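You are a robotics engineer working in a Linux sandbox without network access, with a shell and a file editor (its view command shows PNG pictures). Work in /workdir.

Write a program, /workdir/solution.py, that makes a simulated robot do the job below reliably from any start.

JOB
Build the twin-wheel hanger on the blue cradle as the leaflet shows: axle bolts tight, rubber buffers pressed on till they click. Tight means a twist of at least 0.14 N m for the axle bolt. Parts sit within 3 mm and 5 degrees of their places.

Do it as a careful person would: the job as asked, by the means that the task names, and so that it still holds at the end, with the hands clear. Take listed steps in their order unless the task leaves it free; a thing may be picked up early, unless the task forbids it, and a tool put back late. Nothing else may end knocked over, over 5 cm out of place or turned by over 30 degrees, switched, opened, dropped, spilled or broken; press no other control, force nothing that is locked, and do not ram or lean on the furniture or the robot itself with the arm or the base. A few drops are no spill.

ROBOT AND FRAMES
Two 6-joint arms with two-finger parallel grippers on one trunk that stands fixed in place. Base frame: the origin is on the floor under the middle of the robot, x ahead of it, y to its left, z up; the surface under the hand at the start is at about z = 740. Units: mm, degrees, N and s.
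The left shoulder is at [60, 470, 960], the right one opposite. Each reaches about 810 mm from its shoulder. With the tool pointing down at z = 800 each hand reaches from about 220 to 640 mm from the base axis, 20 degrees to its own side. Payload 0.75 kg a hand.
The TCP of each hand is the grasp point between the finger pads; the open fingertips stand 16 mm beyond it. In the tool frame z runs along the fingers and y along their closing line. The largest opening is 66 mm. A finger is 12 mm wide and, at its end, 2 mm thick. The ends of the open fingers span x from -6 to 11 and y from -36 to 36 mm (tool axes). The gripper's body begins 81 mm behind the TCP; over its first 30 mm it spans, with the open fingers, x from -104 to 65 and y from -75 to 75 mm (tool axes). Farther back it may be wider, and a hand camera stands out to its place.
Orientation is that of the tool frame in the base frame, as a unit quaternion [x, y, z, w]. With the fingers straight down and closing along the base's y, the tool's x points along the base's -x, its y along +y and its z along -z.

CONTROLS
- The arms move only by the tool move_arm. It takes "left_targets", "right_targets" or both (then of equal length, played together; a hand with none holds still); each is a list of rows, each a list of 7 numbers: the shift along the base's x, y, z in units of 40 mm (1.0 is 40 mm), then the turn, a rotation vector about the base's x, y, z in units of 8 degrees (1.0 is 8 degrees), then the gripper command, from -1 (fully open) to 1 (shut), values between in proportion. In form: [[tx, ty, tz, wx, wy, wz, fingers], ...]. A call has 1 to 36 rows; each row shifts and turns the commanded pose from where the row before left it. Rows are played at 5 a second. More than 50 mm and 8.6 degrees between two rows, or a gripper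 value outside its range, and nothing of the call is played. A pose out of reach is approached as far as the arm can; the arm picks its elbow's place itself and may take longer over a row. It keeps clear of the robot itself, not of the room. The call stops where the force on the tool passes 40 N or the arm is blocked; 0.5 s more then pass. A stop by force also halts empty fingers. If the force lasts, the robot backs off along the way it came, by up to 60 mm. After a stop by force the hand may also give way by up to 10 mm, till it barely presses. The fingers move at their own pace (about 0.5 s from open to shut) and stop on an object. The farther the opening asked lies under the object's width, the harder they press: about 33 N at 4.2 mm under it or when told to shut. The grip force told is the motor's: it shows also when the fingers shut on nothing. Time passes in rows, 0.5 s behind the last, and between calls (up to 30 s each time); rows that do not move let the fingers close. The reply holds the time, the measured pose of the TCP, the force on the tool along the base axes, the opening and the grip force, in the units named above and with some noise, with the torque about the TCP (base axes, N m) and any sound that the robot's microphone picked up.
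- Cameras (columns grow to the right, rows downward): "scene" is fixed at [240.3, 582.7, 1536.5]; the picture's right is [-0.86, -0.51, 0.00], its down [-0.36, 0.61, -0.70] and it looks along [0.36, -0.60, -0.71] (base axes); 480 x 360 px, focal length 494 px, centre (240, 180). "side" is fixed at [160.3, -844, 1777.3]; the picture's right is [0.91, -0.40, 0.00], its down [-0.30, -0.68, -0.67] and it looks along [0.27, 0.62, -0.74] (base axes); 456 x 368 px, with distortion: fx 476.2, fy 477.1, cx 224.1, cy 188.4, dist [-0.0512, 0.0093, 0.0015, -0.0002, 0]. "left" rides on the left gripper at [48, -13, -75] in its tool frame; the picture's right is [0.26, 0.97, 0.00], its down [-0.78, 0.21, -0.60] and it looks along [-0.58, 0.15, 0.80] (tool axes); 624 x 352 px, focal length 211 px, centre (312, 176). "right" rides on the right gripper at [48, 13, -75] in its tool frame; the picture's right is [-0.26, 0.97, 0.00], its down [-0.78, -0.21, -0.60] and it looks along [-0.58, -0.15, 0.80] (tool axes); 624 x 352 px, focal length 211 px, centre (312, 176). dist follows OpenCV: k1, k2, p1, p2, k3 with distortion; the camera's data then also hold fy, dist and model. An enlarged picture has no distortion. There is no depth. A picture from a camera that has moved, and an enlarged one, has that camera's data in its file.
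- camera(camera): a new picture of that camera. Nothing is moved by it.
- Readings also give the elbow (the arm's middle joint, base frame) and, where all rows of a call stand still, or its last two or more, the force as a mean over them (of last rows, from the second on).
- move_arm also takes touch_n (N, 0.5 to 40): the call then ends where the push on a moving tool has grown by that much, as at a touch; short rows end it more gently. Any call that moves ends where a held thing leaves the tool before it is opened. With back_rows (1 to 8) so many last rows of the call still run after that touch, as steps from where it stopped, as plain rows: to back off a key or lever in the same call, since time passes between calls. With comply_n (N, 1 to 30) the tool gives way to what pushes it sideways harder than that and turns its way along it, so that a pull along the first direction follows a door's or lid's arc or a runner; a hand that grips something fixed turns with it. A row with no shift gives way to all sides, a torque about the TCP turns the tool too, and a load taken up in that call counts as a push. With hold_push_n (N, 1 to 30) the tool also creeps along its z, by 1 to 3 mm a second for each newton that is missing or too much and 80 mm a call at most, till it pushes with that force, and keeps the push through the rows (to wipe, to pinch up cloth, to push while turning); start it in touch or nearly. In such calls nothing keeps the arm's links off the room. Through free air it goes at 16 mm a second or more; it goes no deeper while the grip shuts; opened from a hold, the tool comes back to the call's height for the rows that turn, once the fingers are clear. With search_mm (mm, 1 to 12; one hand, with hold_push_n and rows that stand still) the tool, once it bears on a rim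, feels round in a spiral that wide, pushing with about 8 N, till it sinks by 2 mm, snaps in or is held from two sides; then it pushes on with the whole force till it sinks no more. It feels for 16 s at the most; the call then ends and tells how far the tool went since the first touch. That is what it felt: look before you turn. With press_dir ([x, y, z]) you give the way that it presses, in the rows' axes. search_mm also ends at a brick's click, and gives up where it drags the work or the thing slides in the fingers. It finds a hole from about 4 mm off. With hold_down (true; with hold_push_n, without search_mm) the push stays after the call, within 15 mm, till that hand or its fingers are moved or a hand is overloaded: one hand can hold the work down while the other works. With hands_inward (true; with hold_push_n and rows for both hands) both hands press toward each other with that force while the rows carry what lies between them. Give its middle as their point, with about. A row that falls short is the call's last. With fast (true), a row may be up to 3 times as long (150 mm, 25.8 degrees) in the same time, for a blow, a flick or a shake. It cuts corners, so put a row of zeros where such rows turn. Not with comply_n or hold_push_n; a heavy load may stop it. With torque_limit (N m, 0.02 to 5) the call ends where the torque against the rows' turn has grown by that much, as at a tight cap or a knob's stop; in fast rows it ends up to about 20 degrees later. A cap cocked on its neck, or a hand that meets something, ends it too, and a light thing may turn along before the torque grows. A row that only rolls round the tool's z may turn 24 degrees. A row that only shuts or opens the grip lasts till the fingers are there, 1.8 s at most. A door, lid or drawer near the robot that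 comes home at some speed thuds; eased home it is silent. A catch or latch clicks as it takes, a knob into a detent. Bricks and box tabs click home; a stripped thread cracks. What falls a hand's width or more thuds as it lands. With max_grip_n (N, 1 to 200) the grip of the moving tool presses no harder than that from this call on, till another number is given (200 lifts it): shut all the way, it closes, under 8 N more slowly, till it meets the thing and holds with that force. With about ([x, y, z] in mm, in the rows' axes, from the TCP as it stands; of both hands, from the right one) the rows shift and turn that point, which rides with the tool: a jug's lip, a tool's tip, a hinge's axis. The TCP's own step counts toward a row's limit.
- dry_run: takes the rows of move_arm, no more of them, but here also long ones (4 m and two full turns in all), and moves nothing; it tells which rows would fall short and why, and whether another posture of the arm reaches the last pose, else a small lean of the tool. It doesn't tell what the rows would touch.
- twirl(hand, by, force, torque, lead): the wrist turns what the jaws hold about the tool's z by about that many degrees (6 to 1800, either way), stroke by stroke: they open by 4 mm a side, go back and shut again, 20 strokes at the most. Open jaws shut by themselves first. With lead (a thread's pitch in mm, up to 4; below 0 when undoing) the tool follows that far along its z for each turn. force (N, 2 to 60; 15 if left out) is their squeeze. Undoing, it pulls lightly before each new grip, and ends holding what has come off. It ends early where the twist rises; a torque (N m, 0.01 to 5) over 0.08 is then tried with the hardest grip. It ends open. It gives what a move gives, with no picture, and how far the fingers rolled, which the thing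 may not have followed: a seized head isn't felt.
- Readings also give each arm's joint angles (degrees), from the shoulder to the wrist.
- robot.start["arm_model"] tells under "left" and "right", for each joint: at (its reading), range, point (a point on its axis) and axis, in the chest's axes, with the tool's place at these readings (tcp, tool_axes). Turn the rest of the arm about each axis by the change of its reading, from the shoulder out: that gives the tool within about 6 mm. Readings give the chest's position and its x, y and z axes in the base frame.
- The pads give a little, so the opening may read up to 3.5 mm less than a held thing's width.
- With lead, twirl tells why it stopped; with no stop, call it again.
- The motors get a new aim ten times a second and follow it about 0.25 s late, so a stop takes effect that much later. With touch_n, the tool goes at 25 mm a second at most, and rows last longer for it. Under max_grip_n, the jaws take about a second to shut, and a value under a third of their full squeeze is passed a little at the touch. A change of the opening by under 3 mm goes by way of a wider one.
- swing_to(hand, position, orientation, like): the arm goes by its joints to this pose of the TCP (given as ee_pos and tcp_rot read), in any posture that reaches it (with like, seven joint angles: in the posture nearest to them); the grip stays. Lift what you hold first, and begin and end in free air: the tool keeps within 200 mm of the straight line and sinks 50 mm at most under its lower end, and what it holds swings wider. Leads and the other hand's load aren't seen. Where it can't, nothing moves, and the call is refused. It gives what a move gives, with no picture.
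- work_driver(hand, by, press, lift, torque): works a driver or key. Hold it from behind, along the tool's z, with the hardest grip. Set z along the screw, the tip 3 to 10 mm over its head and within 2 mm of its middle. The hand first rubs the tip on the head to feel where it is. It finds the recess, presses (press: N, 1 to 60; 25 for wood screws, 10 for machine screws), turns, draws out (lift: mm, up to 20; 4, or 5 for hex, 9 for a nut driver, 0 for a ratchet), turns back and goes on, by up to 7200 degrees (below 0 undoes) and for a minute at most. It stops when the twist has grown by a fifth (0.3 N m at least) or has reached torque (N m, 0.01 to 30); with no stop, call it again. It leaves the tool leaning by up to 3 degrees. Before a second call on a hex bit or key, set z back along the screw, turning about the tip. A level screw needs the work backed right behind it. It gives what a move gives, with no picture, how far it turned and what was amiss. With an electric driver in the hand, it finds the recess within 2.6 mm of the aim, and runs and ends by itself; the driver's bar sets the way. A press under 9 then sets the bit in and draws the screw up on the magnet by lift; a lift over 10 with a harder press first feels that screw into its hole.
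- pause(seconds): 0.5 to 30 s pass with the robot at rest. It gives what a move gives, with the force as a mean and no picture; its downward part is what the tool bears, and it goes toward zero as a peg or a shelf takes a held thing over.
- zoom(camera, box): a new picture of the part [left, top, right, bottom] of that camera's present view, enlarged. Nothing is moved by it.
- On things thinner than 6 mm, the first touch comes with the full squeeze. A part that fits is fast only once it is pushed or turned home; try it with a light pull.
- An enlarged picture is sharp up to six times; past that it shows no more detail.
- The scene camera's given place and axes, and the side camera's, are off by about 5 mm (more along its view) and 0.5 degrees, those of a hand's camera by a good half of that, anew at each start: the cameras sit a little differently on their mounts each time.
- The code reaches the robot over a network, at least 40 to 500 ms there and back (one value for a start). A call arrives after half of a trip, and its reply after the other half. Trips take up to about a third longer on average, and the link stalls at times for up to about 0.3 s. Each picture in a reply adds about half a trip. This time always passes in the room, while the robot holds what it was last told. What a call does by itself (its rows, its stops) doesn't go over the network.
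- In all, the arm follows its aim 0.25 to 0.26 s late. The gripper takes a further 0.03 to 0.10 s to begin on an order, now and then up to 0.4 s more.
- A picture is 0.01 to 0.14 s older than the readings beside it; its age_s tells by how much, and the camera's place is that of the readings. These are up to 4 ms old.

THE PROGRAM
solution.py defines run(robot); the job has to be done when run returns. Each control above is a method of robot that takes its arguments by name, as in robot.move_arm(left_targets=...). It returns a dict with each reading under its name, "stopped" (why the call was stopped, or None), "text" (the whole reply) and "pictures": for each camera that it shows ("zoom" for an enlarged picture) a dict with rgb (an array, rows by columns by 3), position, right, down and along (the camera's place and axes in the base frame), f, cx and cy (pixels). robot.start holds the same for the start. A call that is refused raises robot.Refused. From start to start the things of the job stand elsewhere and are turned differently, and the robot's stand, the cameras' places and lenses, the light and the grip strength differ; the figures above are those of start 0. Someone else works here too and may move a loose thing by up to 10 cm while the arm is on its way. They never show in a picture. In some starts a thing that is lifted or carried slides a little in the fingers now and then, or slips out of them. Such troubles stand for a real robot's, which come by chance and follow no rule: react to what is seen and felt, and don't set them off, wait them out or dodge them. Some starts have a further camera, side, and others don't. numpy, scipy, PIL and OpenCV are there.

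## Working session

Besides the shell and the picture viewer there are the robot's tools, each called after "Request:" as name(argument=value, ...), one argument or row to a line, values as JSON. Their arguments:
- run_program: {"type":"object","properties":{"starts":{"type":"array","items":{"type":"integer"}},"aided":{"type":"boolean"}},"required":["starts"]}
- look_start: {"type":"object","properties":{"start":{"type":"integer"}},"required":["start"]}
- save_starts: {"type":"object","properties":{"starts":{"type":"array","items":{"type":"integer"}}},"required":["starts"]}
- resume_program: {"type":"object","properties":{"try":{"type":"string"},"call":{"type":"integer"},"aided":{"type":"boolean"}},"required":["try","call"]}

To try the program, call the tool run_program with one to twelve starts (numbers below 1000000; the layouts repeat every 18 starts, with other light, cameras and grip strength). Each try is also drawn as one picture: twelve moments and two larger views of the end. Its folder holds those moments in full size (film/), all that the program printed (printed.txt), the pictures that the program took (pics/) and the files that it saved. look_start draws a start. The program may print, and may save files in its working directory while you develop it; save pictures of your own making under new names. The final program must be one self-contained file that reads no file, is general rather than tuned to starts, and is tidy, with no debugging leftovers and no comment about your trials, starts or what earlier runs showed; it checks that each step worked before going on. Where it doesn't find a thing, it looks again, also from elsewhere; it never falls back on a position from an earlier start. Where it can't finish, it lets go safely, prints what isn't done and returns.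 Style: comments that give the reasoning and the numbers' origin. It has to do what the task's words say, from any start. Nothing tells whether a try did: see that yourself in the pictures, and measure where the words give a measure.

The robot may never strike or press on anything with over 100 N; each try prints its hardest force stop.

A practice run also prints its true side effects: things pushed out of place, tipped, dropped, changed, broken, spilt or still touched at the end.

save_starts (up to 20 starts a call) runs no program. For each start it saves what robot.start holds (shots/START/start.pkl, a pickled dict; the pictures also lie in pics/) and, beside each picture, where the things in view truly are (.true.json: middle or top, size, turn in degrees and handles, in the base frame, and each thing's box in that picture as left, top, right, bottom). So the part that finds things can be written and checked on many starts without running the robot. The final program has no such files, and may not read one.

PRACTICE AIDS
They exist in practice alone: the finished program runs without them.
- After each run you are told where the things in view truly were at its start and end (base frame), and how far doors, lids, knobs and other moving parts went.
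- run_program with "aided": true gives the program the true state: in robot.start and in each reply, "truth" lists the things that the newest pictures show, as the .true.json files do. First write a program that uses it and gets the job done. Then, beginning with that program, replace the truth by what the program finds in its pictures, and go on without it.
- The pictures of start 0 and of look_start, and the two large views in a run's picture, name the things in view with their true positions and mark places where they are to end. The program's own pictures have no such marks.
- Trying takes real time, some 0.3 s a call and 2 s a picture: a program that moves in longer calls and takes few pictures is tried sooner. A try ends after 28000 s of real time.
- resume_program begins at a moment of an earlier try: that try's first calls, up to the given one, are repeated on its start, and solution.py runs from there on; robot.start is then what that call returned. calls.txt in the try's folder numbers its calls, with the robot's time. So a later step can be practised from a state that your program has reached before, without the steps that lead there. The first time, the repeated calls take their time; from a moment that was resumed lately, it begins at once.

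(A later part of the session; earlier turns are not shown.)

```bash
cd /workdir && ls && wc -l src/*.py && cat src/i_hands.py
```

```text
dev
pics
runs
shots
solution.py
src
start0
    95 src/a_math.py
   155 src/b_shapes.py
   245 src/c_vision.py
   117 src/d_things.py
   314 src/e_arm.py
   211 src/f_find.py
   154 src/g_plan.py
   300 src/h_bench.py
   352 src/i_hands.py
   444 src/j_job.py
  2387 total


# ----------------------------------------------------------------------------------------------
# Handling: measuring from close by, picking up and setting down
# ----------------------------------------------------------------------------------------------

WEIGHT = dict(frame=4.7, wheel=0.4, bush=0.15, washer=0.05, bolt=0.35, buffer=0.05)     # N, from their sizes
HARDEST, EMPTY = 200, 3.0       # the squeeze that lifts the limit, and the opening under which nothing is held
SQUEEZE = dict(frame=HARDEST, wheel=15, bush=25, washer=12, bolt=25, buffer=15)         # N
PIVOT = np.array([np.mean(PINS), 0, 0])     # on the cradle; the frame has some 2 degrees of play about it


class Hands(Bench):
    # ---- measuring ----

    def sight(self, arm, spot, hiding=()):
        """A view, with the arm measured against the cradle and the hanger as far as they are in it."""
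        view = arm.look(spot)
        start = view.T = arm.model(view.q) @ arm.mount
        arm.believe(view, arm.camera_doubt(view.q))
        before = [thing.T for thing in self.built]
        camera = Freedom([view, arm.part] if arm.part else view, arm.camera_doubt(view.q))
        play = [Freedom(self.built, [0.3, 0.3, 0, 0, 0, 1], self.cradle.T @ pose(PIVOT))] if self.built else []
        found = fit(view, [self.cradle, *self.built[:1]], [camera, *play], [*self.known, *hiding]).values()
        count = sum(n for _, n in found)
        if count < 60 or sum(share * n for share, n in found) < FOUND * count:
            view.T, camera.doubt = start, arm.camera_doubt(view.q)
            for thing, T in zip(self.built, before):
                thing.T = T
        view.doubt = camera.doubt + np.diag([0.3] * 3 + [0.1] * 3) ** 2
        arm.believe(view, view.doubt)
        return view

    def step_back(self, arm):
        arm.follow(arm.line(pose([-12, 12 * SIDES[arm.side], 20]) @ arm.T), 15)

    def locate(self, arm, thing, seat=None):
        """Measures a thing from close by, and if need be from a little higher, where it glints differently.
        If it isn't about where it was, it has to be looked for anew."""
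        lying = 45 < angle(thing.T[:3, 2], UP) < 135
        for again in (False, True):
            if again:
                self.step_back(arm)
            view = self.sight(arm, (thing.middle, thing.radius + 10))
            start, was, options = view.T, seat() if seat else thing.T, []
            for wider in (1, 2.5):
                view.T, thing.T = start, was
                rest = [3, 4, 4] if wider > 1 and (thing.name != 'bolt' or thing.fallen) else [0.5] * 3     # it may lie on other things
                sigma = wider * np.r_[3, 3, 2, 2, 2, 2] if thing is self.frame else [2.5 * wider, 2.5 * wider, *rest, 5 * wider * lying]
                share, count = fit(view, [thing], [Freedom(thing, sigma, pose(thing.middle)), Freedom(view, view.doubt)], self.known)[thing]
                if count > 25 and (thing is self.frame or has_colour(view, thing, self.known)):
                    options.append((share - 0.13 * (wider > 1 and thing.name == 'bolt') - 0.05 * (wider > 1), thing.T, view.T))
                    if share > (0.6 if thing.name in ('frame', 'bolt') else 0.8):
                        break
            if not seat and thing is not self.frame and thing.fallen and not any(option[0] > 0.8 for option in options):
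                view.T = start      # from afar, one pose is easily taken for another
                score, T = self.best_pose(view, app(was, thing.centre), thing)
                if score > 0.7:
                    options.append((score - 0.1, T, start))
            share, thing.T, view.T = max(options, key=lambda option: option[0], default=(0, was, start))
            if share > (0.45 if thing.name == 'bolt' else 0.58):
                arm.believe(view, view.doubt)
                return view
            thing.T, view.T = was, start
        self.forget(thing)
        if isinstance(thing, Part):
            self.scan(arm, view, [thing.name])
            self.mistaken.append(self.lost_at)
        raise Trouble(f'the {thing.name} is not where it was expected')

    def post_watcher(self, arm, place):
        """Takes the other hand to where it sees a place from the side, well clear of this one."""
        other = self.arms[1 - self.arms.index(arm)]
        way = unit((place - other.shoulder) * [1, 1, 0])
        self.travel(other, pose((place - 235 * way) * [1, 1, 0] + (BENCH + 125) * UP, tool_axes(heading(way), 20)), FULLY_OPEN)
        return other

    def measure_hold(self, arm, spot, watcher=None):
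        """Measures the arm and how the thing sits in its fingers; gives the views. The thing turns most easily
        about their closing line, and may have slid."""
        self.check_grip(arm)
        part, views = arm.part, [self.sight(watcher, spot, make_fingers(arm.width, arm.T))] if watcher else []
        views.append(self.sight(arm, spot))
        options, watched_from = [], views[0].T
        if part.name == 'bolt' and abs(arm.in_hand[1, 2]) < 0.5:      # the opening tells if flats or corners face the fingers
            arm.in_hand = arm.in_hand @ pose(R=rz(heading(arm.in_hand[1, :2]) - 90 * (arm.width > 19.6)))
        pads = arm.T @ pose(TIP - [0, 0, 4])
        for slid, turned in [(1, 0), (3.5, 0)] + [(2, turned) for turned in (15, -15, 30, -30) if watcher]:
            part.T, views[0].T = pads @ pose(R=ry(turned)) @ inv(pads) @ arm.T @ arm.in_hand, watched_from
            freedom = Freedom(part, [1.5 * slid, 0.6, 1.5 * slid, 1.5 * slid, 3 * slid, 1.5 * slid], pads)
            share, count = fit(views, [part], [freedom] + [Freedom(view, view.doubt) for view in views[:-1]],
                               self.known + make_fingers(arm.width, arm.T))[part]
            options.append(((share - 0.08 * (slid > 1)) * (count > 15), part.T))
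            if options[-1][0] > 0.78:
                break
        share, T = max(options, key=lambda option: option[0])
        if share > 0.4:
            arm.in_hand = inv(arm.T) @ T
        arm.carry_along()
        if share <= 0.4:
            raise Trouble(f'the {part.name} is not to be seen in the hand')
        return views

    # ---- picking up ----

    def descend(self, arm, goal, opening, over=6.0):
        """From the height of a look, takes the open fingers down round a thing; the last stretch goes by feel.
        Tells how far they stay short."""
        arm.follow(arm.line(raised(goal, over + 1), raised(goal, HOVER)), 10, opening, fingers_first=True)
        arm.settle(raised(goal, over), TIP, 1.0, 3)
        return arm.lower(goal, TIP, 2.0, 10)

    @contextmanager
    def risking(self, tool):
        """If what is done within goes wrong, this tool pose is shunned from then on."""
        self.failed.append(tool)
        yield
        self.failed.pop()

    def take_hold(self, arm, thing, in_hand):
        arm.part, arm.in_hand, thing.held = thing, in_hand, True
        arm.load, arm.source, arm.troubles = WEIGHT[thing.name], thing.T, 0

    def pick(self, arm, key, thing):
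        """Grips a thing where it lies. If a look from close by shows it elsewhere, the hand goes there and looks again."""
        self.use(arm)
        over = None
        for _ in range(3):
            room = self.room(thing)
            room.favourite = over
            way = room.reaches([arm], thing, thing.T, [(arm, key)]).get((arm, key))
            if not way:
                raise Trouble(f'the {thing.name} is out of reach')
            _, goal, opening, width = way
            if over is not None and (abs(pose_error(goal, over)) < 10).all():
                break
            over = goal
            with self.risking(goal):
                self.travel(arm, raised(goal, HOVER), FULLY_OPEN)
            self.locate(arm, thing)
        with self.risking(goal):
            if self.descend(arm, goal, opening) > 5:        # a fingertip may have landed on it
                self.rise(arm)
                note('wider')
                if self.descend(arm, goal, min(opening + 8, FULLY_OPEN)) > 5.5:
                    raise Trouble(f'the fingers do not get down round the {thing.name}')
            note('short', round(arm.T[2, 3] - goal[2, 3], 1))
            arm.set_fingers(0, max_grip_n=SQUEEZE[thing.name])
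            if not width - 5.5 < arm.width < width + 2:
                raise Trouble(f'the grip on the {thing.name} failed')
        # The closing fingers push the thing to the middle between them, and turn it square to them.
        hold = inv(arm.T) @ thing.T
        if thing is self.frame:
            square, point = turn_onto(hold[:3, 1] * np.sign(hold[1, 1]), [0, 1, 0]), FORK_GRIP * [1, key[1][0], 1]
        elif key[1] == 'pinch':
            square, point = turn_onto(hold[:3, 2] * np.sign(hold[1, 2]), [0, 1, 0]), thing.grip * UP
        else:
            square, point = turn_onto(hold[:3, 2], hold[:3, 2] * [1, 0, 1]), (SHANKS[thing.name][0] if key[1] == 'shank' else thing.grip) * UP
        point = app(hold, point)
        self.take_hold(arm, thing, pose([0, -point[1], 0]) @ about(point, square) @ hold)

    def stages(self, thing):
        """Free places on the cradle where a thing can be set down for a new grip, each 2 mm over its floor."""
        if thing is self.frame:     # on both pads, with its tail beside the pins
            places = [pose([17, 55 * side, PLATE]) for side in (1, -1)]
        elif thing.name == 'wheel':
            places = [pose([-10, 50 * side, PLATE]) for side in (1, -1)]
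        else:
            ways = [(0, 0)] if thing.name != 'bolt' else []
            if thing.name == 'bolt' or angle(thing.T[:3, 2], UP) > 45:       # what lies badly is first laid down better
                ways += [(tilt, yaw) for tilt in thing.rests if 0 < tilt < 180 for yaw in range(0, 360, 45)]
            if not thing.at_rest(thing.T):      # what leans on something may be set down as it is, to topple
                ways += [(angle(thing.T[:3, 2], UP), yaw) for yaw in range(0, 360, 45)]
            places = [pose([-65, 65 * side, 0]) @ thing.resting(*way) for side in (1, -1) for way in ways]
        places = [raised(self.cradle.T @ place, CRADLE_TOP + 2) for place in places]
        return [T for T in places if all(norm(app(T, thing.centre) - part.middle) > 50 for part in self.loose if part is not thing)]

    def plan(self, thing, seat, stages):
        """The arm and grip that take a thing to its seat. Where no one grip serves well at both ends, they take
        it to a stage instead. Costs up to 7 are easy; a stage costs 4."""
        here, there = (self.room(thing, T).reaches(self.arms, thing, T) for T in (thing.T, seat))
        best = *best_carry(here, there), None
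        for stage in stages:
            if best[0] > 7 and (abs(pose_error(stage, thing.T)) > 15).any():
                between = self.room(thing).reaches(self.arms, thing, stage, {*here, *there})
                cost, arm, key = best_carry(here, between)
                cost += min(best_carry(between, there)[0], 25) + 4
                best = min(best, (cost, arm, key, stage), key=lambda plan: plan[0])
        return best

    def fetch(self, thing, seat, may_lift=True):
        """Grips a thing so that it can be put on its seat; gives the arm."""
        for _ in range(4):
            if thing.held:
                return next(arm for arm in self.arms if arm.part is thing)
            cost, arm, key, stage = self.plan(thing, seat, self.stages(thing) if may_lift else [])
            note(thing.name, arm and arm.side[0], key, round(cost, 1), 'stage' * (stage is not None))
            if arm is None:     # it may not be there at all, or lie otherwise
                self.forget(thing)
                self.mistaken.append(self.lost_at)
                break
            self.pick(arm, key, thing)
            if stage is not None:
                self.set_down(arm, stage)
        raise Trouble(f'there is no way to grip the {thing.name}')

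    # ---- carrying and setting down ----

    def check_grip(self, arm):
        if arm.width < EMPTY:
            raise Trouble(f'the {arm.part.name} has slipped from the fingers')

    def tool_for(self, arm, target, like):
        """The tool pose that gives the held thing this pose. A round part only needs its axis to be right."""
        R = target[:3, :3]
        if arm.part is not self.frame:
            R = turn_onto((like @ arm.in_hand)[:3, 2], R[:, 2]) @ (like @ arm.in_hand)[:3, :3]
        return pose(target[:3, 3], R) @ inv(arm.in_hand)

    def easiest_hold(self, arm, target):
        """The cost and the tool pose of the easiest way to hold the thing in a pose; a round one may be spun."""
        poses = [target @ pose(R=rz(spin)) @ inv(arm.in_hand) for spin in ([0] if arm.part is self.frame else range(0, 360, 5))]
        room = self.room(arm.part, target)
        cost, goal, _ = room.easiest(arm, [(0, T) for T in poses], arm.width, arm.part)
        if goal is not None:
            return cost, goal
        # At need the fingertips may touch first, for they go by feel; the gripper's body has to stay clear.
        dearer = lambda T: 50 if room.gap(app(T, hand_points(arm.width)[1])) > 5 else np.inf
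        return min(((strain(arm, T) + dearer(T), T) for T in poses), key=lambda option: option[0])

    def carry(self, arm, target, height, planned=None):
        """Takes the held thing to a height over a pose, holding it as is easiest in the planned pose."""
        cost, goal = self.easiest_hold(arm, target if planned is None else planned)
        if cost == np.inf:
            raise Trouble(f'the {arm.part.name} is held so that it does not reach its place')
        goal = self.tool_for(arm, target, goal)
        self.use(arm)
        self.rise(arm, 25)      # slowly, for it may stand on a peg
        self.travel(arm, raised(goal, height))
        return goal

    def bring(self, arm, target, entry=0.0, planned=None, watched=False, beside=None):
        """Brings the held thing to 3 mm over a pose's entry, measured from close by; gives the tool pose at the
        target. That is a function, as it may be known better after each look. The hand's own camera can't tell
        a long part's tilt, so the other hand may watch; it also measures a loose part beside the target."""
        part = arm.part
        goal = self.carry(arm, target(), entry + HOVER, planned)
        self.measure_hold(arm, (part.middle - HOVER / 2 * UP, part.radius + HOVER / 2))
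        watcher = None
        for look in range(4):
            goal = self.tool_for(arm, target(), goal)
            if not allowed(arm.joints(raised(goal, entry))):
                raise Trouble(f'the {part.name} has turned in the fingers')
            if look and (abs(pose_error(raised(goal, entry + 10), arm.T)) < [6, 6, 8, 5, 5, 5]).all():
                break
            arm.follow(arm.line(raised(goal, entry + 10)), 8)
            watcher = watcher or watched and self.post_watcher(arm, part.p)
            views = self.measure_hold(arm, (part.middle - 8 * UP, part.radius + 12), watcher)
            if beside:
                was, scene = beside.T, self.known + make_fingers(arm.width, arm.T)
                if fit(views, [beside], [Freedom(beside, [1.5, 1.5, 0.3, 0, 0, 0])], scene)[beside][0] < 0.45:
                    beside.T = was
                if not has_colour(views[0], beside, scene):
                    self.built.remove(beside)
                    self.forget(beside)
                    raise Trouble(f'the {beside.name} is gone from its place')
        else:
            raise Trouble(f'the {part.name} does not keep still in the fingers')
        self.take_aim(arm, raised(goal, entry))
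        return goal

    def take_aim(self, arm, goal):
        """Comes down in steps to 3 mm over a pose, so that no joint has to cross its band on the last stretch."""
        point = self.lead_point(arm)
        for height in (7, 4):
            arm.nudge(raised(goal, height), point)
        arm.settle(raised(goal, 3), point)

    def insert(self, arm, entry, *stages):
        """Takes the tip of the held part into a hole; each stage is a tool pose to aim at and a depth under the entry.

        The arm jitters by more than the hole's play, so the tip may land on the rim. To feel about there for
        long would turn the part in the fingers: it is lifted and aimed anew instead."""
        point, width = self.lead_point(arm), arm.width
        for again in range(3):
            if again:
                top = raised(arm.T, 16)
                arm.follow([*arm.line(top), *arm.line(raised(stages[0][0], entry + 10), top)], 8)
                self.take_aim(arm, raised(stages[0][0], entry))
            for goal, depth in stages:
                left = arm.lower(raised(goal, entry - depth), point, 1.0, 6, patience=5)
            note('peck', arm.part.name, round(left, 1), pose_error(goal, arm.T, point)[:2], round(arm.width - width, 1))
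            self.check_grip(arm)
            if abs(arm.width - width) > 0.7:
                raise Trouble(f'the {arm.part.name} has moved in the fingers')
            if left < 1.5 and norm(pose_error(goal, arm.T, point)[:2]) < 3.5:
                return
        raise Trouble(f'the {arm.part.name} does not go into its hole')

    def lead_point(self, arm):
        """The point of the held thing that has to be most exact, in the tool's frame."""
        return app(arm.in_hand, PIVOT - [FRAME_SEAT[0, 3], 0, 0] if arm.part is self.frame else [0, 0, 0])

    def fingertip_height(self, arm, tool):
        return app(tool, hand_points(arm.width)[0])[:, 2].min()

    def let_go(self, arm, room=5.0):
        part, arm.part, arm.load = arm.part, None, 0.0
        if part:
            part.held = False
        arm.set_fingers(arm.width + 2 + 2 * room)

    def rise(self, arm, height=HOVER):
        arm.follow(arm.line(raised(arm.T, height)), 10)

    def set_down(self, arm, stage):
        """By feel; the next grip begins with a look anyway."""
        part = arm.part
        goal = self.carry(arm, stage, 10)
        self.check_grip(arm)
        arm.lower(raised(goal, -12), app(arm.in_hand, part.centre), 2.0, 8)
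        part.T = pose([*part.p[:2], stage[2, 3] - 2], stage[:3, :3])
        arm.part = None
        part.held = False
        self.let_go(arm)
        self.rise(arm)

    def put_away(self, arm):
        part = arm.part
        places = self.stages(part) + [raised(arm.source, 2)] * (part.name in ('wheel', 'bolt'))
        if not places:
            raise Trouble(f'there is no room to set the {part.name} down')
        self.set_down(arm, min(places, key=lambda place: self.easiest_hold(arm, place)[0]))

    def recover(self):
        """After trouble: makes each arm's command known again and takes its hand clear. A thing that is still
        held gets one more try with the same grip, and is then set down."""
        for arm in self.arms:
            arm.swing(arm.q)
            part = arm.part
            if not part or arm.width < EMPTY:
                self.let_go(arm)
                if part:
                    self.forget(part)
            if arm.T[2, 3] < CARRY_HEIGHT + 30:
                self.rise(arm)
        for arm in self.arms:
            if arm.part:
                arm.troubles += 1
                if arm.troubles > 1:
                    self.failed.append(arm.source @ inv(arm.in_hand))
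                    self.put_away(arm)
```

```bash
cd /workdir && cat src/e_arm.py src/g_plan.py
```

```text
# ----------------------------------------------------------------------------------------------
# The arms
# ----------------------------------------------------------------------------------------------

# Links as in robot.start["arm_model"]. The upper arm has a kink of 59.55 mm.
UPPER_ARM, KINK, FOREARM, HAND = np.hypot(300, 59.55), np.degrees(np.arctan2(59.55, 300)), 300.0, 199.75
# The joints' ranges less a margin for their lag; the wrist keeps clear of its singular, straight pose.
LOWEST, HIGHEST = np.array([-150, -80, 26, -165, 12, -170]), np.array([150, 68.5, 165, 165, 121, 170])
SOFTNESS = np.array([0.3, 0.21, 0.16, 0.7, 0.58, 5.5])      # degrees for each N m, from pressing on the bench
WIND_UP = np.array([1.2, 1.8, 1.2, 1.5, 1.5, 2.5])          # a tool that is stuck is pushed by no more: some 6 to 10 N
MOST_LAG = np.array([0.7, 1.1, 1.4, 0.7, 0.8, 1.1])         # a steady lag beyond this comes from a touch, not from the joints
FULLY_OPEN = 66.0


def chain(q):
    """A point on each joint's axis, the axes and the tool's pose, all from the shoulder."""
    waist = rz(q[0])
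    forearm = waist @ ry(q[1] + q[2])
    rolled = forearm @ rz(q[3])
    R = rolled @ ry(q[4]) @ rz(q[5])
    elbow = UPPER_ARM * (waist @ ry(q[1] + KINK))[:, 2]
    wrist = elbow + FOREARM * forearm[:, 2]
    return (np.array([0 * UP, 0 * UP, elbow, wrist, wrist, wrist]),
            np.array([UP, waist[:, 1], waist[:, 1], forearm[:, 2], rolled[:, 1], R[:, 2]]), pose(wrist + HAND * R[:, 2], R))


def jacobian(q, point=(0, 0, 0)):
    """The shift (mm) of a point in the tool's frame and the tool's turn, for each degree of each joint."""
    points, axes, T = chain(q)
    return np.r_[np.cross(axes, app(T, point) - points).T * RAD, axes.T]


def joints_for(T):
    """The elbow-up joint angles for a tool pose given from the shoulder; out of reach the arm is straight."""
    wrist = T[:3, 3] - HAND * T[:3, 2]
    d, slope = norm(wrist), angle(UP, wrist)
    a, b = (np.degrees(np.arccos(np.clip((m * m + d * d - n * n) / (2 * m * d), -1, 1)))
            for m, n in ((UPPER_ARM, FOREARM), (FOREARM, UPPER_ARM)))
    M = (rz(heading(wrist)) @ ry(slope + b)).T @ T[:3, :3]
    return np.array([heading(wrist), slope - a - KINK, a + b + KINK, heading(M[:, 2]), angle(UP, M[:, 2]), heading([-M[2, 0], M[2, 1]])])


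def tool_axes(azimuth, lean):
    """Fingers down, closing level, their tips swung by lean toward the azimuth; the camera is behind them."""
    return rz(azimuth) @ ry(180 - lean)


def pose_error(wanted, actual, point=(0, 0, 0)):
    return np.r_[app(wanted, point) - app(actual, point), rotvec(wanted[:3, :3] @ actual[:3, :3].T)]


class Trouble(Exception):
    """Something did not go as planned; the step may be tried again."""


class Arm:
    """One arm, moved by true poses.

    Two errors lie between a command and the truth. The joints lag behind their aims by their sag and by a
    band of friction: both are learnt from the readings (lag) and added to each command. The readings are
    off by joint offsets, which the hand's camera measures (offsets, shift), and by a small rest that holds
    only near the last picture (local)."""

    def __init__(self, robot, side):
        self.robot, self.side = robot, side
        self.shoulder = np.round(robot.start['chest position']) + [60, 470 * SIDES[side], 0]
        self.offsets, self.shift, self.local = np.zeros(6), np.zeros(3), np.eye(4)
        # All places are counted from the cradle, so the shift and the waist also take up the error of its first guess.
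        askew = np.r_[1, np.zeros(5), np.cross(UP, self.shoulder - [500, 0, 0]) * RAD]
        self.model_doubt = np.diag([0.7, 0.6, 0.6, 2, 1.2, 2.5, 15, 15, 2]) ** 2 + 1.5 ** 2 * np.outer(askew, askew)
        self.reset_lag()
        self.way, self.opening, self.load = np.zeros(6), FULLY_OPEN, 0.0
        self.part = self.in_hand = self.source = self.aim = self.grey = None
        self.troubles, self.clicked = 0, False
        self.take(robot.start)
        self.mount = inv(self.read) @ Picture(robot.start['pictures'][side]).read

    # ---- readings and the model ----

    def take(self, reply):
        self.read = pose(reply[self.side + '_ee_pos'], Rotation.from_quat(reply[self.side + '_tcp_rot']).as_matrix())
        self.q = joints_for(pose(-self.shoulder) @ self.read)
        self.width, self.squeeze = reply[self.side + '_gripper_width'], reply[self.side + '_finger_force']
        self.twist = reply[self.side + '_moment'][2]
        self.clicked |= any(line.startswith('heard') and ('snap' in line or 'click' in line) for line in reply['text'].splitlines())
        self.carry_along()

    def carry_along(self):
        if self.part:
            self.part.T = self.T @ self.in_hand

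    def model(self, q):
        return pose(self.shoulder + self.shift) @ chain(q + self.offsets)[2]

    @property
    def T(self):
        return self.local @ self.model(self.q)

    def joints(self, T):
        return joints_for(pose(-self.shoulder - self.shift) @ inv(self.local) @ T) - self.offsets

    def sag(self, q, push=0.0):
        """How far the aims must lie from the joints to bear the arm and its load, and to push down (N)."""
        points, axes, T = chain(q)
        elbow, wrist = points[2], points[3]
        # Weights in N with their places and the number of joints that bear them.
        weights = ((6.0, elbow * 2 / 3, 2), (5.6, (elbow + wrist) / 2, 3), (7.5, app(T, [-20, 0, -100]), 6),
                   (self.load - push, app(T, [0, 0, 10]), 6))
        return SOFTNESS * sum(w / 1000 * (np.cross(p - points, UP) * axes).sum(1) * (np.arange(6) < n) for w, p, n in weights)

    def aim_for(self, q, push=0.0):
        return q + self.sag(q, push) + self.lag[:6] + self.way * self.lag[6:]

    def reset_lag(self):
        """Each joint's steady lag and half the width of its band (degrees), as they are on average."""
        self.lag = np.r_[np.zeros(6), 0.22, 0.85, 0.36, 0.12, 0.05, 0.3]
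        self.lag_doubt = np.diag(np.r_[0.1, 0.4, 0.4, 0.3, 0.3, 0.3, 0.08, 0.12, 0.12, 0.06, 0.04, 0.08]) ** 2

    def learn_lag(self, travelled):
        """A Kalman step on the joints that were at an edge of their band. Aims jitter by 0.7 mm and 0.25 degrees."""
        self.lag_doubt[:6, :6] += np.diag([0.3, 1, 1, 1, 1, 1]) * 0.2 ** 2 * min(0.02 + travelled / 150, 1)
        use = (abs(self.way) == 1) | (np.arange(6) >= 3)
        to_joints = np.linalg.inv(jacobian(self.q))
        noise = to_joints @ np.diag([0.7] * 3 + [0.25] * 3) ** 2 @ to_joints.T + 0.07 ** 2 * np.eye(6)
        H = np.c_[np.eye(6), np.diag(self.way)][use]
        gain = self.lag_doubt @ H.T @ np.linalg.inv(H @ self.lag_doubt @ H.T + noise[use][:, use])
        self.lag += gain @ np.clip(self.aim - self.aim_for(self.q), -1, 1)[use]
        self.lag[:6] = np.clip(self.lag[:6], -MOST_LAG, MOST_LAG)
        self.lag_doubt -= gain @ H @ self.lag_doubt

    # ---- commands ----

    def swing(self, q):
        """Goes to these joints by an absolute command; rows are relative, so this tells where the aim is."""
        aim = np.clip(q, LOWEST - 3, HIGHEST + 1) + self.sag(q) + self.lag[:6]
        T = pose(self.shoulder) @ chain(aim)[2]
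        like = np.insert(aim * ([-1, 1, 1, -1, 1, -1] if self.side == 'left' else 1), 2, 0)
        self.take(self.robot.swing_to(hand=self.side, position=T[:3, 3].tolist(), like=like.tolist(),
                                      orientation=Rotation.from_matrix(T[:3, :3]).as_quat().tolist()))
        self.aim, self.way = aim, np.zeros(6)

    def play(self, aims, **options):
        """Plays a row for each aim (more if it is too long for one)."""
        poses, rows = [chain(u)[2] for u in [self.aim, *aims]], []
        for a, b in zip(poses, poses[1:]):
            step = pose_error(b, a)
            n = int(max(norm(step[:3]) / 48, norm(step[3:]) / 8.4)) + 1
            rows += [[*(step[:3] / n / 40).tolist(), *(step[3:] / n / 8).tolist(), float(1 - 2 * self.opening / FULLY_OPEN)]] * n
        self.aim = aims[-1]
        for i in range(0, len(rows), 36):
            reply = self.robot.move_arm(**{self.side + '_targets': rows[i:i + 36]}, **options)
            self.take(reply)
            if reply['stopped']:
                raise Trouble(f"the {self.side} arm was {reply['stopped']}")

    def aims_along(self, path, push=0.0):
        """Aims that take the joints along a path; each is put at the edge of its band that it moves toward."""
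        aims, rest = [], self.q.copy()
        for q in path:
            moving = abs(q - rest) > 0.08
            self.way, rest = np.where(moving, np.sign(q - rest), self.way), np.where(moving, q, rest)
            aims.append(self.aim_for(q, push))
        return aims

    def follow(self, path, speed=40.0, opening=None, fingers_first=False, push=None):
        """Along a path of joint angles at up to speed mm a row, easing out so that nothing overshoots.
        With a push (N, downward) the tool is in touch with something; otherwise it has to arrive."""
        path = np.array([self.q, *path])
        if abs(np.diff(path, axis=0)).max() > 90:
            raise Trouble(f'the {self.side} wrist would have to turn over on its way')
        poses = [chain(q)[2] for q in path]
        steps = [pose_error(b, a) for a, b in zip(poses, poses[1:])]
        length = np.cumsum([0] + [max(norm(s[:3]), 5 * norm(s[3:]), 4.5 * abs(d).max(), 1e-6) for s, d in zip(steps, np.diff(path, axis=0))])
        marks, step = [length[-1]], min(speed, 5.0)
        while marks[0] > 1.3 * step:
            marks.insert(0, marks[0] - step)
            step = min(speed, 2.5 * step)
        self.opening = self.opening if opening is None else opening
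        aims = self.aims_along(np.array([np.interp(marks, length, joint) for joint in path.T]).T, push or 0)
        self.play([self.aim] * fingers_first + aims + aims[-1:] * int(length[-1] > 40))
        if push is None:
            short = pose_error(chain(path[-1])[2], chain(self.q)[2])
            if norm(short[:3]) > 18 or norm(short[3:]) > 5:     # three times what the joints' friction explains
                self.reset_lag()
                raise Trouble(f'the {self.side} arm did not get where it was sent')
            self.learn_lag(length[-1])

    def line(self, goal, start=None):
        """Joint angles along the straight way to a pose."""
        start = self.T if start is None else start
        step = pose_error(goal, start)
        n = int(max(norm(step[:3]) / 10, norm(step[3:]) / 4)) + 1
        return [self.joints(pose(start[:3, 3] + step[:3] * s, rot(step[3:] * s) @ start[:3, :3])) for s in np.arange(1, n + 1) / n]

    def nudge(self, goal, point, planned=np.zeros(6)):
        """One small step that brings a point of the tool toward its goal; gives the shift that was commanded.

        Each mm of command adds jitter, so the step is kept close to the planned one, and a joint doesn't turn
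        back across its band for a small gain: the others make up for it, at the price of up to 1.5 degrees."""
        error = pose_error(goal, self.T, point)
        scale = np.array([0.2, 0.2, 0.4] + [1.5 if norm(error[3:]) < 1.5 else 0.12] * 3)
        moving = np.array([100, 30, 30, 60, 80, 8])
        turning_back = np.array([60, 150, 100, 0, 0, 8]) * (planned * self.way >= -abs(planned[:3]).max() / 4)      # unless it is planned to
        A, error, options = jacobian(self.q, point) / scale[:, None], error / scale, []
        for free in product((True, False), repeat=4):
            free = np.r_[free[:3], True, True, free[3]]
            B = A * free
            step = np.linalg.solve(B.T @ B + np.diag(moving), B.T @ error + moving * planned * free)
            options.append((((B @ step - error) ** 2 + moving * (step - planned) ** 2 + turning_back * (step * self.way < 0)).sum(), step))
        step = min(options, key=lambda option: option[0])[1]
        way = np.where(abs(step) > [0, 0, 0, 0.05, 0.03, 0], np.sign(step), self.way)
        aim, self.way = self.aim + (way - self.way) * self.lag[6:], way
        lead = aim - self.aim_for(self.q)
        step = np.clip(step, np.minimum(-WIND_UP - lead, 0), np.maximum(WIND_UP - lead, 0))
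        self.play([aim + step])
        return jacobian(self.q, point)[:3] @ step

    def settle(self, goal, point, within=0.5, tries=4):
        for _ in range(tries):
            error = pose_error(goal, self.T, point)
            if norm(error[:2]) < within and abs(error[2]) < 1.2 and norm(error[3:]) < 2:
                break
            self.nudge(goal, point)

    def lower(self, goal, point, step=1.5, give=8.0, guided=-np.inf, patience=0, way=None):
        """Takes a point of the tool straight down to its goal, and tells how high over that it ends.

        The arm is soft, so a touch shows as a command that runs ahead of the tool: give (mm) of that, 2 to 3 N,
        ends it. With patience it first feels round for a hole in so many steps of a spiral. Under the height
        guided, the hole leads the way and nothing is corrected sideways. A way gives the pose for each height."""
        ahead, felt, way = 0.0, 0, way or partial(raised, goal)
        for _ in range(80 + patience):
            error = pose_error(goal, self.T, point)[:3]
            height, touching = -error[2], ahead > give
            if height < 0.4 or (touching and (felt >= patience or height < guided)):
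                break
            felt += touching
            aside = -error * [1, 1, 0] if height < guided else 0.06 * felt * rz(35 * felt)[:, 0]
            down = 0 if touching else min(step, max(height / 2, 0.6))
            commanded = self.nudge(pose(aside) @ way(height - down), point, self.joints(way(height - down)) - self.joints(way(height)))
            sunk = height + pose_error(goal, self.T, point)[2]
            ahead = max(ahead + max(-commanded[2], down / 3) - sunk, 0)      # a wound-up arm takes no more steps, but is stuck too
        return -pose_error(goal, self.T, point)[2]

    def relax(self):
        """Puts each aim in the middle of its band: the arm stays where it is and presses on nothing."""
        self.way = np.zeros(6)
        self.play([self.aim_for(self.q)])

    def set_fingers(self, opening, **options):
        self.opening = min(opening, FULLY_OPEN)
        self.play([self.aim] * 2, **options)

    # ---- the hand's camera ----

    def look(self, *spots):
        """A picture, and an enlarged one of each spot (centre, radius)."""
        view = View(Picture(self.robot.camera(camera=self.side)['pictures'][self.side]), self.T @ self.mount)
        view.q, view.grey, view.fingers = self.q, self.grey, make_fingers(self.width, inv(self.mount))
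        view.mask_fingers(view.pictures[0])
        for centre, radius in spots:
            self.enlarge(view, centre, radius)
        return view

    def enlarge(self, view, centre, radius):
        wide = view.pictures[0]
        depth = max(app(inv(view.T), centre)[2], 20)
        half = wide.size / 2 * np.clip(2.3 * radius * wide.f / depth / wide.size[1], 1 / 6, 0.8)     # sharp up to six times
        middle = np.clip(view.project(centre), half, wide.size - half)
        reply = self.robot.zoom(camera=self.side, box=np.r_[middle - half, middle + half].tolist())
        view.pictures.append(Picture(reply['pictures']['zoom']))
        view.mask_fingers(view.pictures[-1])

    def enlarged(self, view, centre, radius):
        """A copy of a view, with the wide picture and a new enlarged one."""
        close = copy(view)
        close.pictures = view.pictures[:1]
        self.enlarge(close, centre, radius)
        return close

    def find_mount(self, view):
        """The camera sits some mm off its given place on the hand: the fingers in its pictures tell where."""
        self.enlarge(view, app(self.T, [0, 0, 8]), 48)
        fingers, seen = make_fingers(self.width, np.eye(4)), View(view.pictures[0], self.mount.copy())
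        seen.pictures = view.pictures
        for finger in fingers:
            finger.held = True
        found = fit(seen, fingers, [Freedom(seen, [3, 3, 3, 0.25, 0.25, 0.25])])
        if min(share for share, _ in found.values()) < 0.5:
            raise Trouble(f'the {self.side} fingers are not to be made out')
        self.mount, view.T, view.fingers = seen.T, self.T @ seen.T, make_fingers(self.width, inv(seen.T))
        for picture in view.pictures:
            view.mask_fingers(picture)

    def sighting_jacobian(self, q):
        return np.c_[jacobian(q + self.offsets, self.mount[:3, 3]), np.eye(6, 3)]

    def camera_doubt(self, q):
        """How far the camera may be off the model: by its own doubt, and by 1 mm and 0.3 degrees that it can't explain."""
        H = self.sighting_jacobian(q)
        return H @ self.model_doubt @ H.T + np.diag([1.0] * 3 + [0.3] * 3) ** 2

    def believe(self, view, doubt):
        """A Kalman step on the model; and from here on the tool is taken to be where this fitted view puts it."""
        H = self.sighting_jacobian(view.q)
        before = self.camera_doubt(view.q)
        gain = self.model_doubt @ H.T @ np.linalg.inv(before)
        step = gain @ pose_error(view.T, self.model(view.q) @ self.mount)
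        self.offsets, self.shift = self.offsets + step[:6], self.shift + step[6:]
        self.model_doubt = self.model_doubt - gain @ (before - doubt) @ gain.T
        self.local = view.T @ inv(self.mount) @ inv(self.model(view.q))
        self.carry_along()


# ----------------------------------------------------------------------------------------------
# Choosing an arm and a grip. With the tool upright an arm doesn't reach the axles, so the tool leans.
# ----------------------------------------------------------------------------------------------

FORK_GRIP, FORK_WIDTH = np.array([-6.0, AXLE_Y, FORK_TOP - 2]), 26.0
TIP = np.array([np.mean(TIP_X), 0, TIP_Z])
ROOM = 7.0          # each finger's room at the side of a thing that it goes down to
SHANKS = dict(bolt=(22, 8), bush=(10, 14))      # where else these can be held, and their width there
UNSURE = dict(pinch=2, flat=4)      # the cost of grips that have little hold
HOVER = 35.0        # the height over a grip or a seat from which the hand looks
TRUNK = (190, 835)  # the front (x) and the top (z) of the robot's own body, as dry_run tells them


@lru_cache
def hand_points(opening):
    """Points on the fingers, and on the gripper's body as the task gives it and the wrist, in the tool's frame."""
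    (z0, *tip), (z1, *root) = FINGER_WEDGE
    fingers = []
    for z in (16, 13, 10, 6, 2, -3, -9, -16, -24, -34, -46, -58):
        x0, x1, y0, y1 = np.add(tip, np.subtract(root, tip) * (z - z0) / (z1 - z0))
        fingers += [(x, s * (y + opening / 2), z) for x in np.linspace(x0, x1, 4) for y in (y0, y1) for s in (1, -1)]
    body = [*product(np.linspace(-104, 65, 8), np.linspace(-75, 75, 7), (-81, -111)), *product((-70, 70), (-45, 45), [-HAND])]
    return np.array(fingers), np.array(body)


def pad_point(lean, below):
    """The middle of the finger's level chord at the height below over its lowest corner, in the tool's frame."""
    lean = wrap(lean, 180)
    down = np.array([np.sin(lean * RAD), np.cos(lean * RAD)])
    (z0, a0, b0, *_), (z1, a1, b1, *_) = FINGER_WEDGE
    corners = np.array([(a1, z1), (a0, z0), (b0, z0), (b1, z1)])
    depth = corners @ down - (corners @ down).max() + below
    ends = [p + (q - p) * d / (d - e) for p, q, d, e in zip(corners, corners[1:], depth, depth[1:]) if (d > 0) != (e > 0)]
    x, z = np.mean(ends, axis=0)
    return np.array([x, 0, z])


def grips(thing, T):
    """Ways to grip a thing that has this pose: a key, which is the same for grips that hold it alike, the
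    width between the fingers, and tool poses, each with a cost for being askew."""
    tilt = angle(T[:3, 2], UP)
    lying = 45 < tilt < 135

    def placed(point, pad, turns, skews=(0,)):
        """A lying part swings round between the closing fingers, so they may come down on it askew."""
        turns = [(skew, rz(skew) @ T[:3, :3] @ R) for R in turns for skew in skews]
        return [((skew / 14) ** 2 + (R[2, 1] / 0.22) ** 2, pose(app(T, point) - R @ pad, R)) for skew, R in turns if R[2, 2] < -0.5]

    for lean in (lean for lean in range(-175, 180, 5) if abs(abs(lean) - tilt) < 60):       # against the thing's axis
        if not isinstance(thing, Part):
            for side, spin in product((1, -1), (0, 180)):
                yield (lean, (side, spin)), FORK_WIDTH, placed(FORK_GRIP * [1, side, 1], pad_point(lean, 7), [tool_axes(spin, lean)])
        elif not lying:
            turns = [tool_axes(azimuth, lean) for azimuth in range(0, 360, 6)]
            yield (lean, 'top'), thing.width, placed(thing.grip * UP, pad_point(lean, thing.below), turns)
            if thing.name == 'washer':      # off its peg, the fingertips can't reach under it
                yield (lean, 'flat'), thing.width, placed(thing.grip * UP, pad_point(lean, 1.8), turns)
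            if thing.name in SHANKS and tilt > 135:
                yield (lean, 'shank'), SHANKS[thing.name][1], placed(SHANKS[thing.name][0] * UP, TIP - [0, 0, 3], turns)
        else:
            turns = [tool_axes(heading(T[2, :2]) + side + roll, lean) for side in (0, 180) for roll in (0, 12, -12)]
            yield (lean, 'top'), thing.width, placed(thing.grip * UP, TIP - [0, 0, 6], turns, (0, 15, -15))
            if thing.name in SHANKS:
                yield (lean, 'shank'), SHANKS[thing.name][1], placed(SHANKS[thing.name][0] * UP, TIP - [0, 0, 3], turns, (0, 20, -20))
    if thing.name == 'bolt' and lying:      # the head is pinched like a coin, with the fingertips just clear of the shank
        for side in (90, -90):
            turns = [T[:3, :3].T @ tool_axes(heading(T[:3, 2]) + side, lean) for lean in range(-55, 60, 5)]
            yield (side, 'pinch'), 11.5, placed(thing.grip * UP, TIP + [0, 0, 4.5], turns, (0, 12, -12, 24, -24))


def tail_grip(lean):
    """The tool's pose on the frame for lifting it. The frame weighs 4.7 N and twists out of a weak grip anywhere
    but next to its centre of weight: at the root of the tail, with the fingers' steeper edges bearing on the
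    crossbar and ending 2 mm under it."""
    R = tool_axes(180, -lean)
    return pose([-22, 0, -2] - R @ [TIP_X[1], 0, TIP_Z], R)


def head_grip(bolt, lean, azimuth):
    """The tool pose for turning a bolt that stands; the fingertips stay 2 mm over its washer."""
    R = tool_axes(azimuth, lean)
    return pose(app(bolt.T, bolt.grip * UP) - R @ pad_point(lean, 3.5), R)


def allowed(q):
    return (q > LOWEST).all() and (q < HIGHEST).all()


def trunk_gap(arm, X):
    return ((X - arm.shift)[:, [0, 2]] - TRUNK).max(1).min()


def strain(arm, T):
    """How awkward a tool pose is; infinite if it, or the one over it, is out of reach."""
    q = arm.joints(T)
    if not (allowed(q) and allowed(arm.joints(raised(T, 70)))):
        return np.inf
    if trunk_gap(arm, app(T, np.vstack(hand_points(FULLY_OPEN)))) < 22:
        return np.inf
    sight = angle(T[:3, :3] @ ([0, 0, 12] - arm.mount[:3, 3]), -UP)        # a flat view tells little about distance
    return ((max(66 - q[2], 0) / 13) ** 2 + (max(q[1] - 63, 0) / 4) ** 2 + (max(28 - q[4], 0) / 10) ** 2
            + (q[3] / 70) ** 2 + 0.5 * (q[5] / 160) ** 8 + (angle(T[:3, 2], -UP) / 35) ** 2 + (sight / 50) ** 4)


class Room:
    """What the hand has to keep clear of: the bench, the known things and the leaflet.

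    The leaflet stands behind the cradle and behind every part, and leans back by 30 degrees or more."""

    def __init__(self, bodies, leaflet, failed=()):
        self.bodies, self.leaflet, self.failed = bodies, leaflet, failed
        self.sweep = np.zeros((1, 3))       # the shifts through which the hand comes to its pose
        self.favourite = None               # the pose that the hand hovers over already

    def gap(self, X, without=None):
        near = [b.gap(X) for b in self.bodies if b is not without and b.T is not None and not b.held]
        height = X[:, 2] - BENCH
        return min(height.min(), ((self.leaflet - X[:, 0]) * np.cos(30 * RAD) + height * np.sin(30 * RAD)).min(), *near)

    def crowding(self, T, opening, thing):
        """A cost for a hand that comes close to other things, infinite if it meets them. Where a grip has
        failed, something unknown may be in the way."""
        fingers, body = (self.gap(np.vstack(app(T, X) + self.sweep[:, None]), thing) for X in hand_points(opening))
        if fingers < -2.1 or body < 5:
            return np.inf
        unknown = sum(2 * np.exp(-(norm(pose_error(T, other, TIP)) / 25) ** 2) for other in self.failed)
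        return (max(2.5 - fingers, 0) / 2) ** 2 + (max(20 - body, 0) / 10) ** 2 + unknown

    def easiest(self, arm, poses, width, thing, picking=False):
        """The best of some tool poses: its cost, the pose and the opening to go down with. Where one finger
        lacks room to pick a thing up, the other can still have more."""
        best, fits = (np.inf, None, None), [(ROOM, 0, 0), (3, 0, 1.5)] + [(5, 0, 0.5), (6, 3, 0.9), (6, -3, 0.9)] * (picking and width < 30)
        if self.favourite is not None:
            poses = [(askew + 0.6 * (abs(pose_error(T, self.favourite)) > 10).any(), T) for askew, T in poses]
        for cost, T in sorted(((strain(arm, T) + askew, T) for askew, T in poses), key=lambda pair: pair[0]):
            for room, aside, dearer in fits:
                if cost + dearer < best[0]:
                    there, opening = T @ pose([0, aside, 0]), min(width + 2 * room, FULLY_OPEN)
                    best = min(best, (cost + dearer + self.crowding(there, opening, thing), there, opening), key=lambda option: option[0])
        return best

    def reaches(self, arms, thing, T, keys=None):
        """For each arm and kind of grip that can hold the thing in this pose, the easiest way to."""
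        found = {(arm, key): (*self.easiest(arm, poses, width, thing, T is thing.T), width)
                 for key, width, poses in grips(thing, T) for arm in arms if keys is None or (arm, key) in keys}
        return {key: way for key, way in found.items() if way[0] < np.inf}


def best_carry(here, there):
    """The cheapest grip that serves at both ends: its cost, arm and key."""
    return min(((here[k][0] + there[k][0] + UNSURE.get(k[1][1], 0), *k) for k in here if k in there),
               key=lambda carry: carry[0], default=(np.inf, None, None))
```

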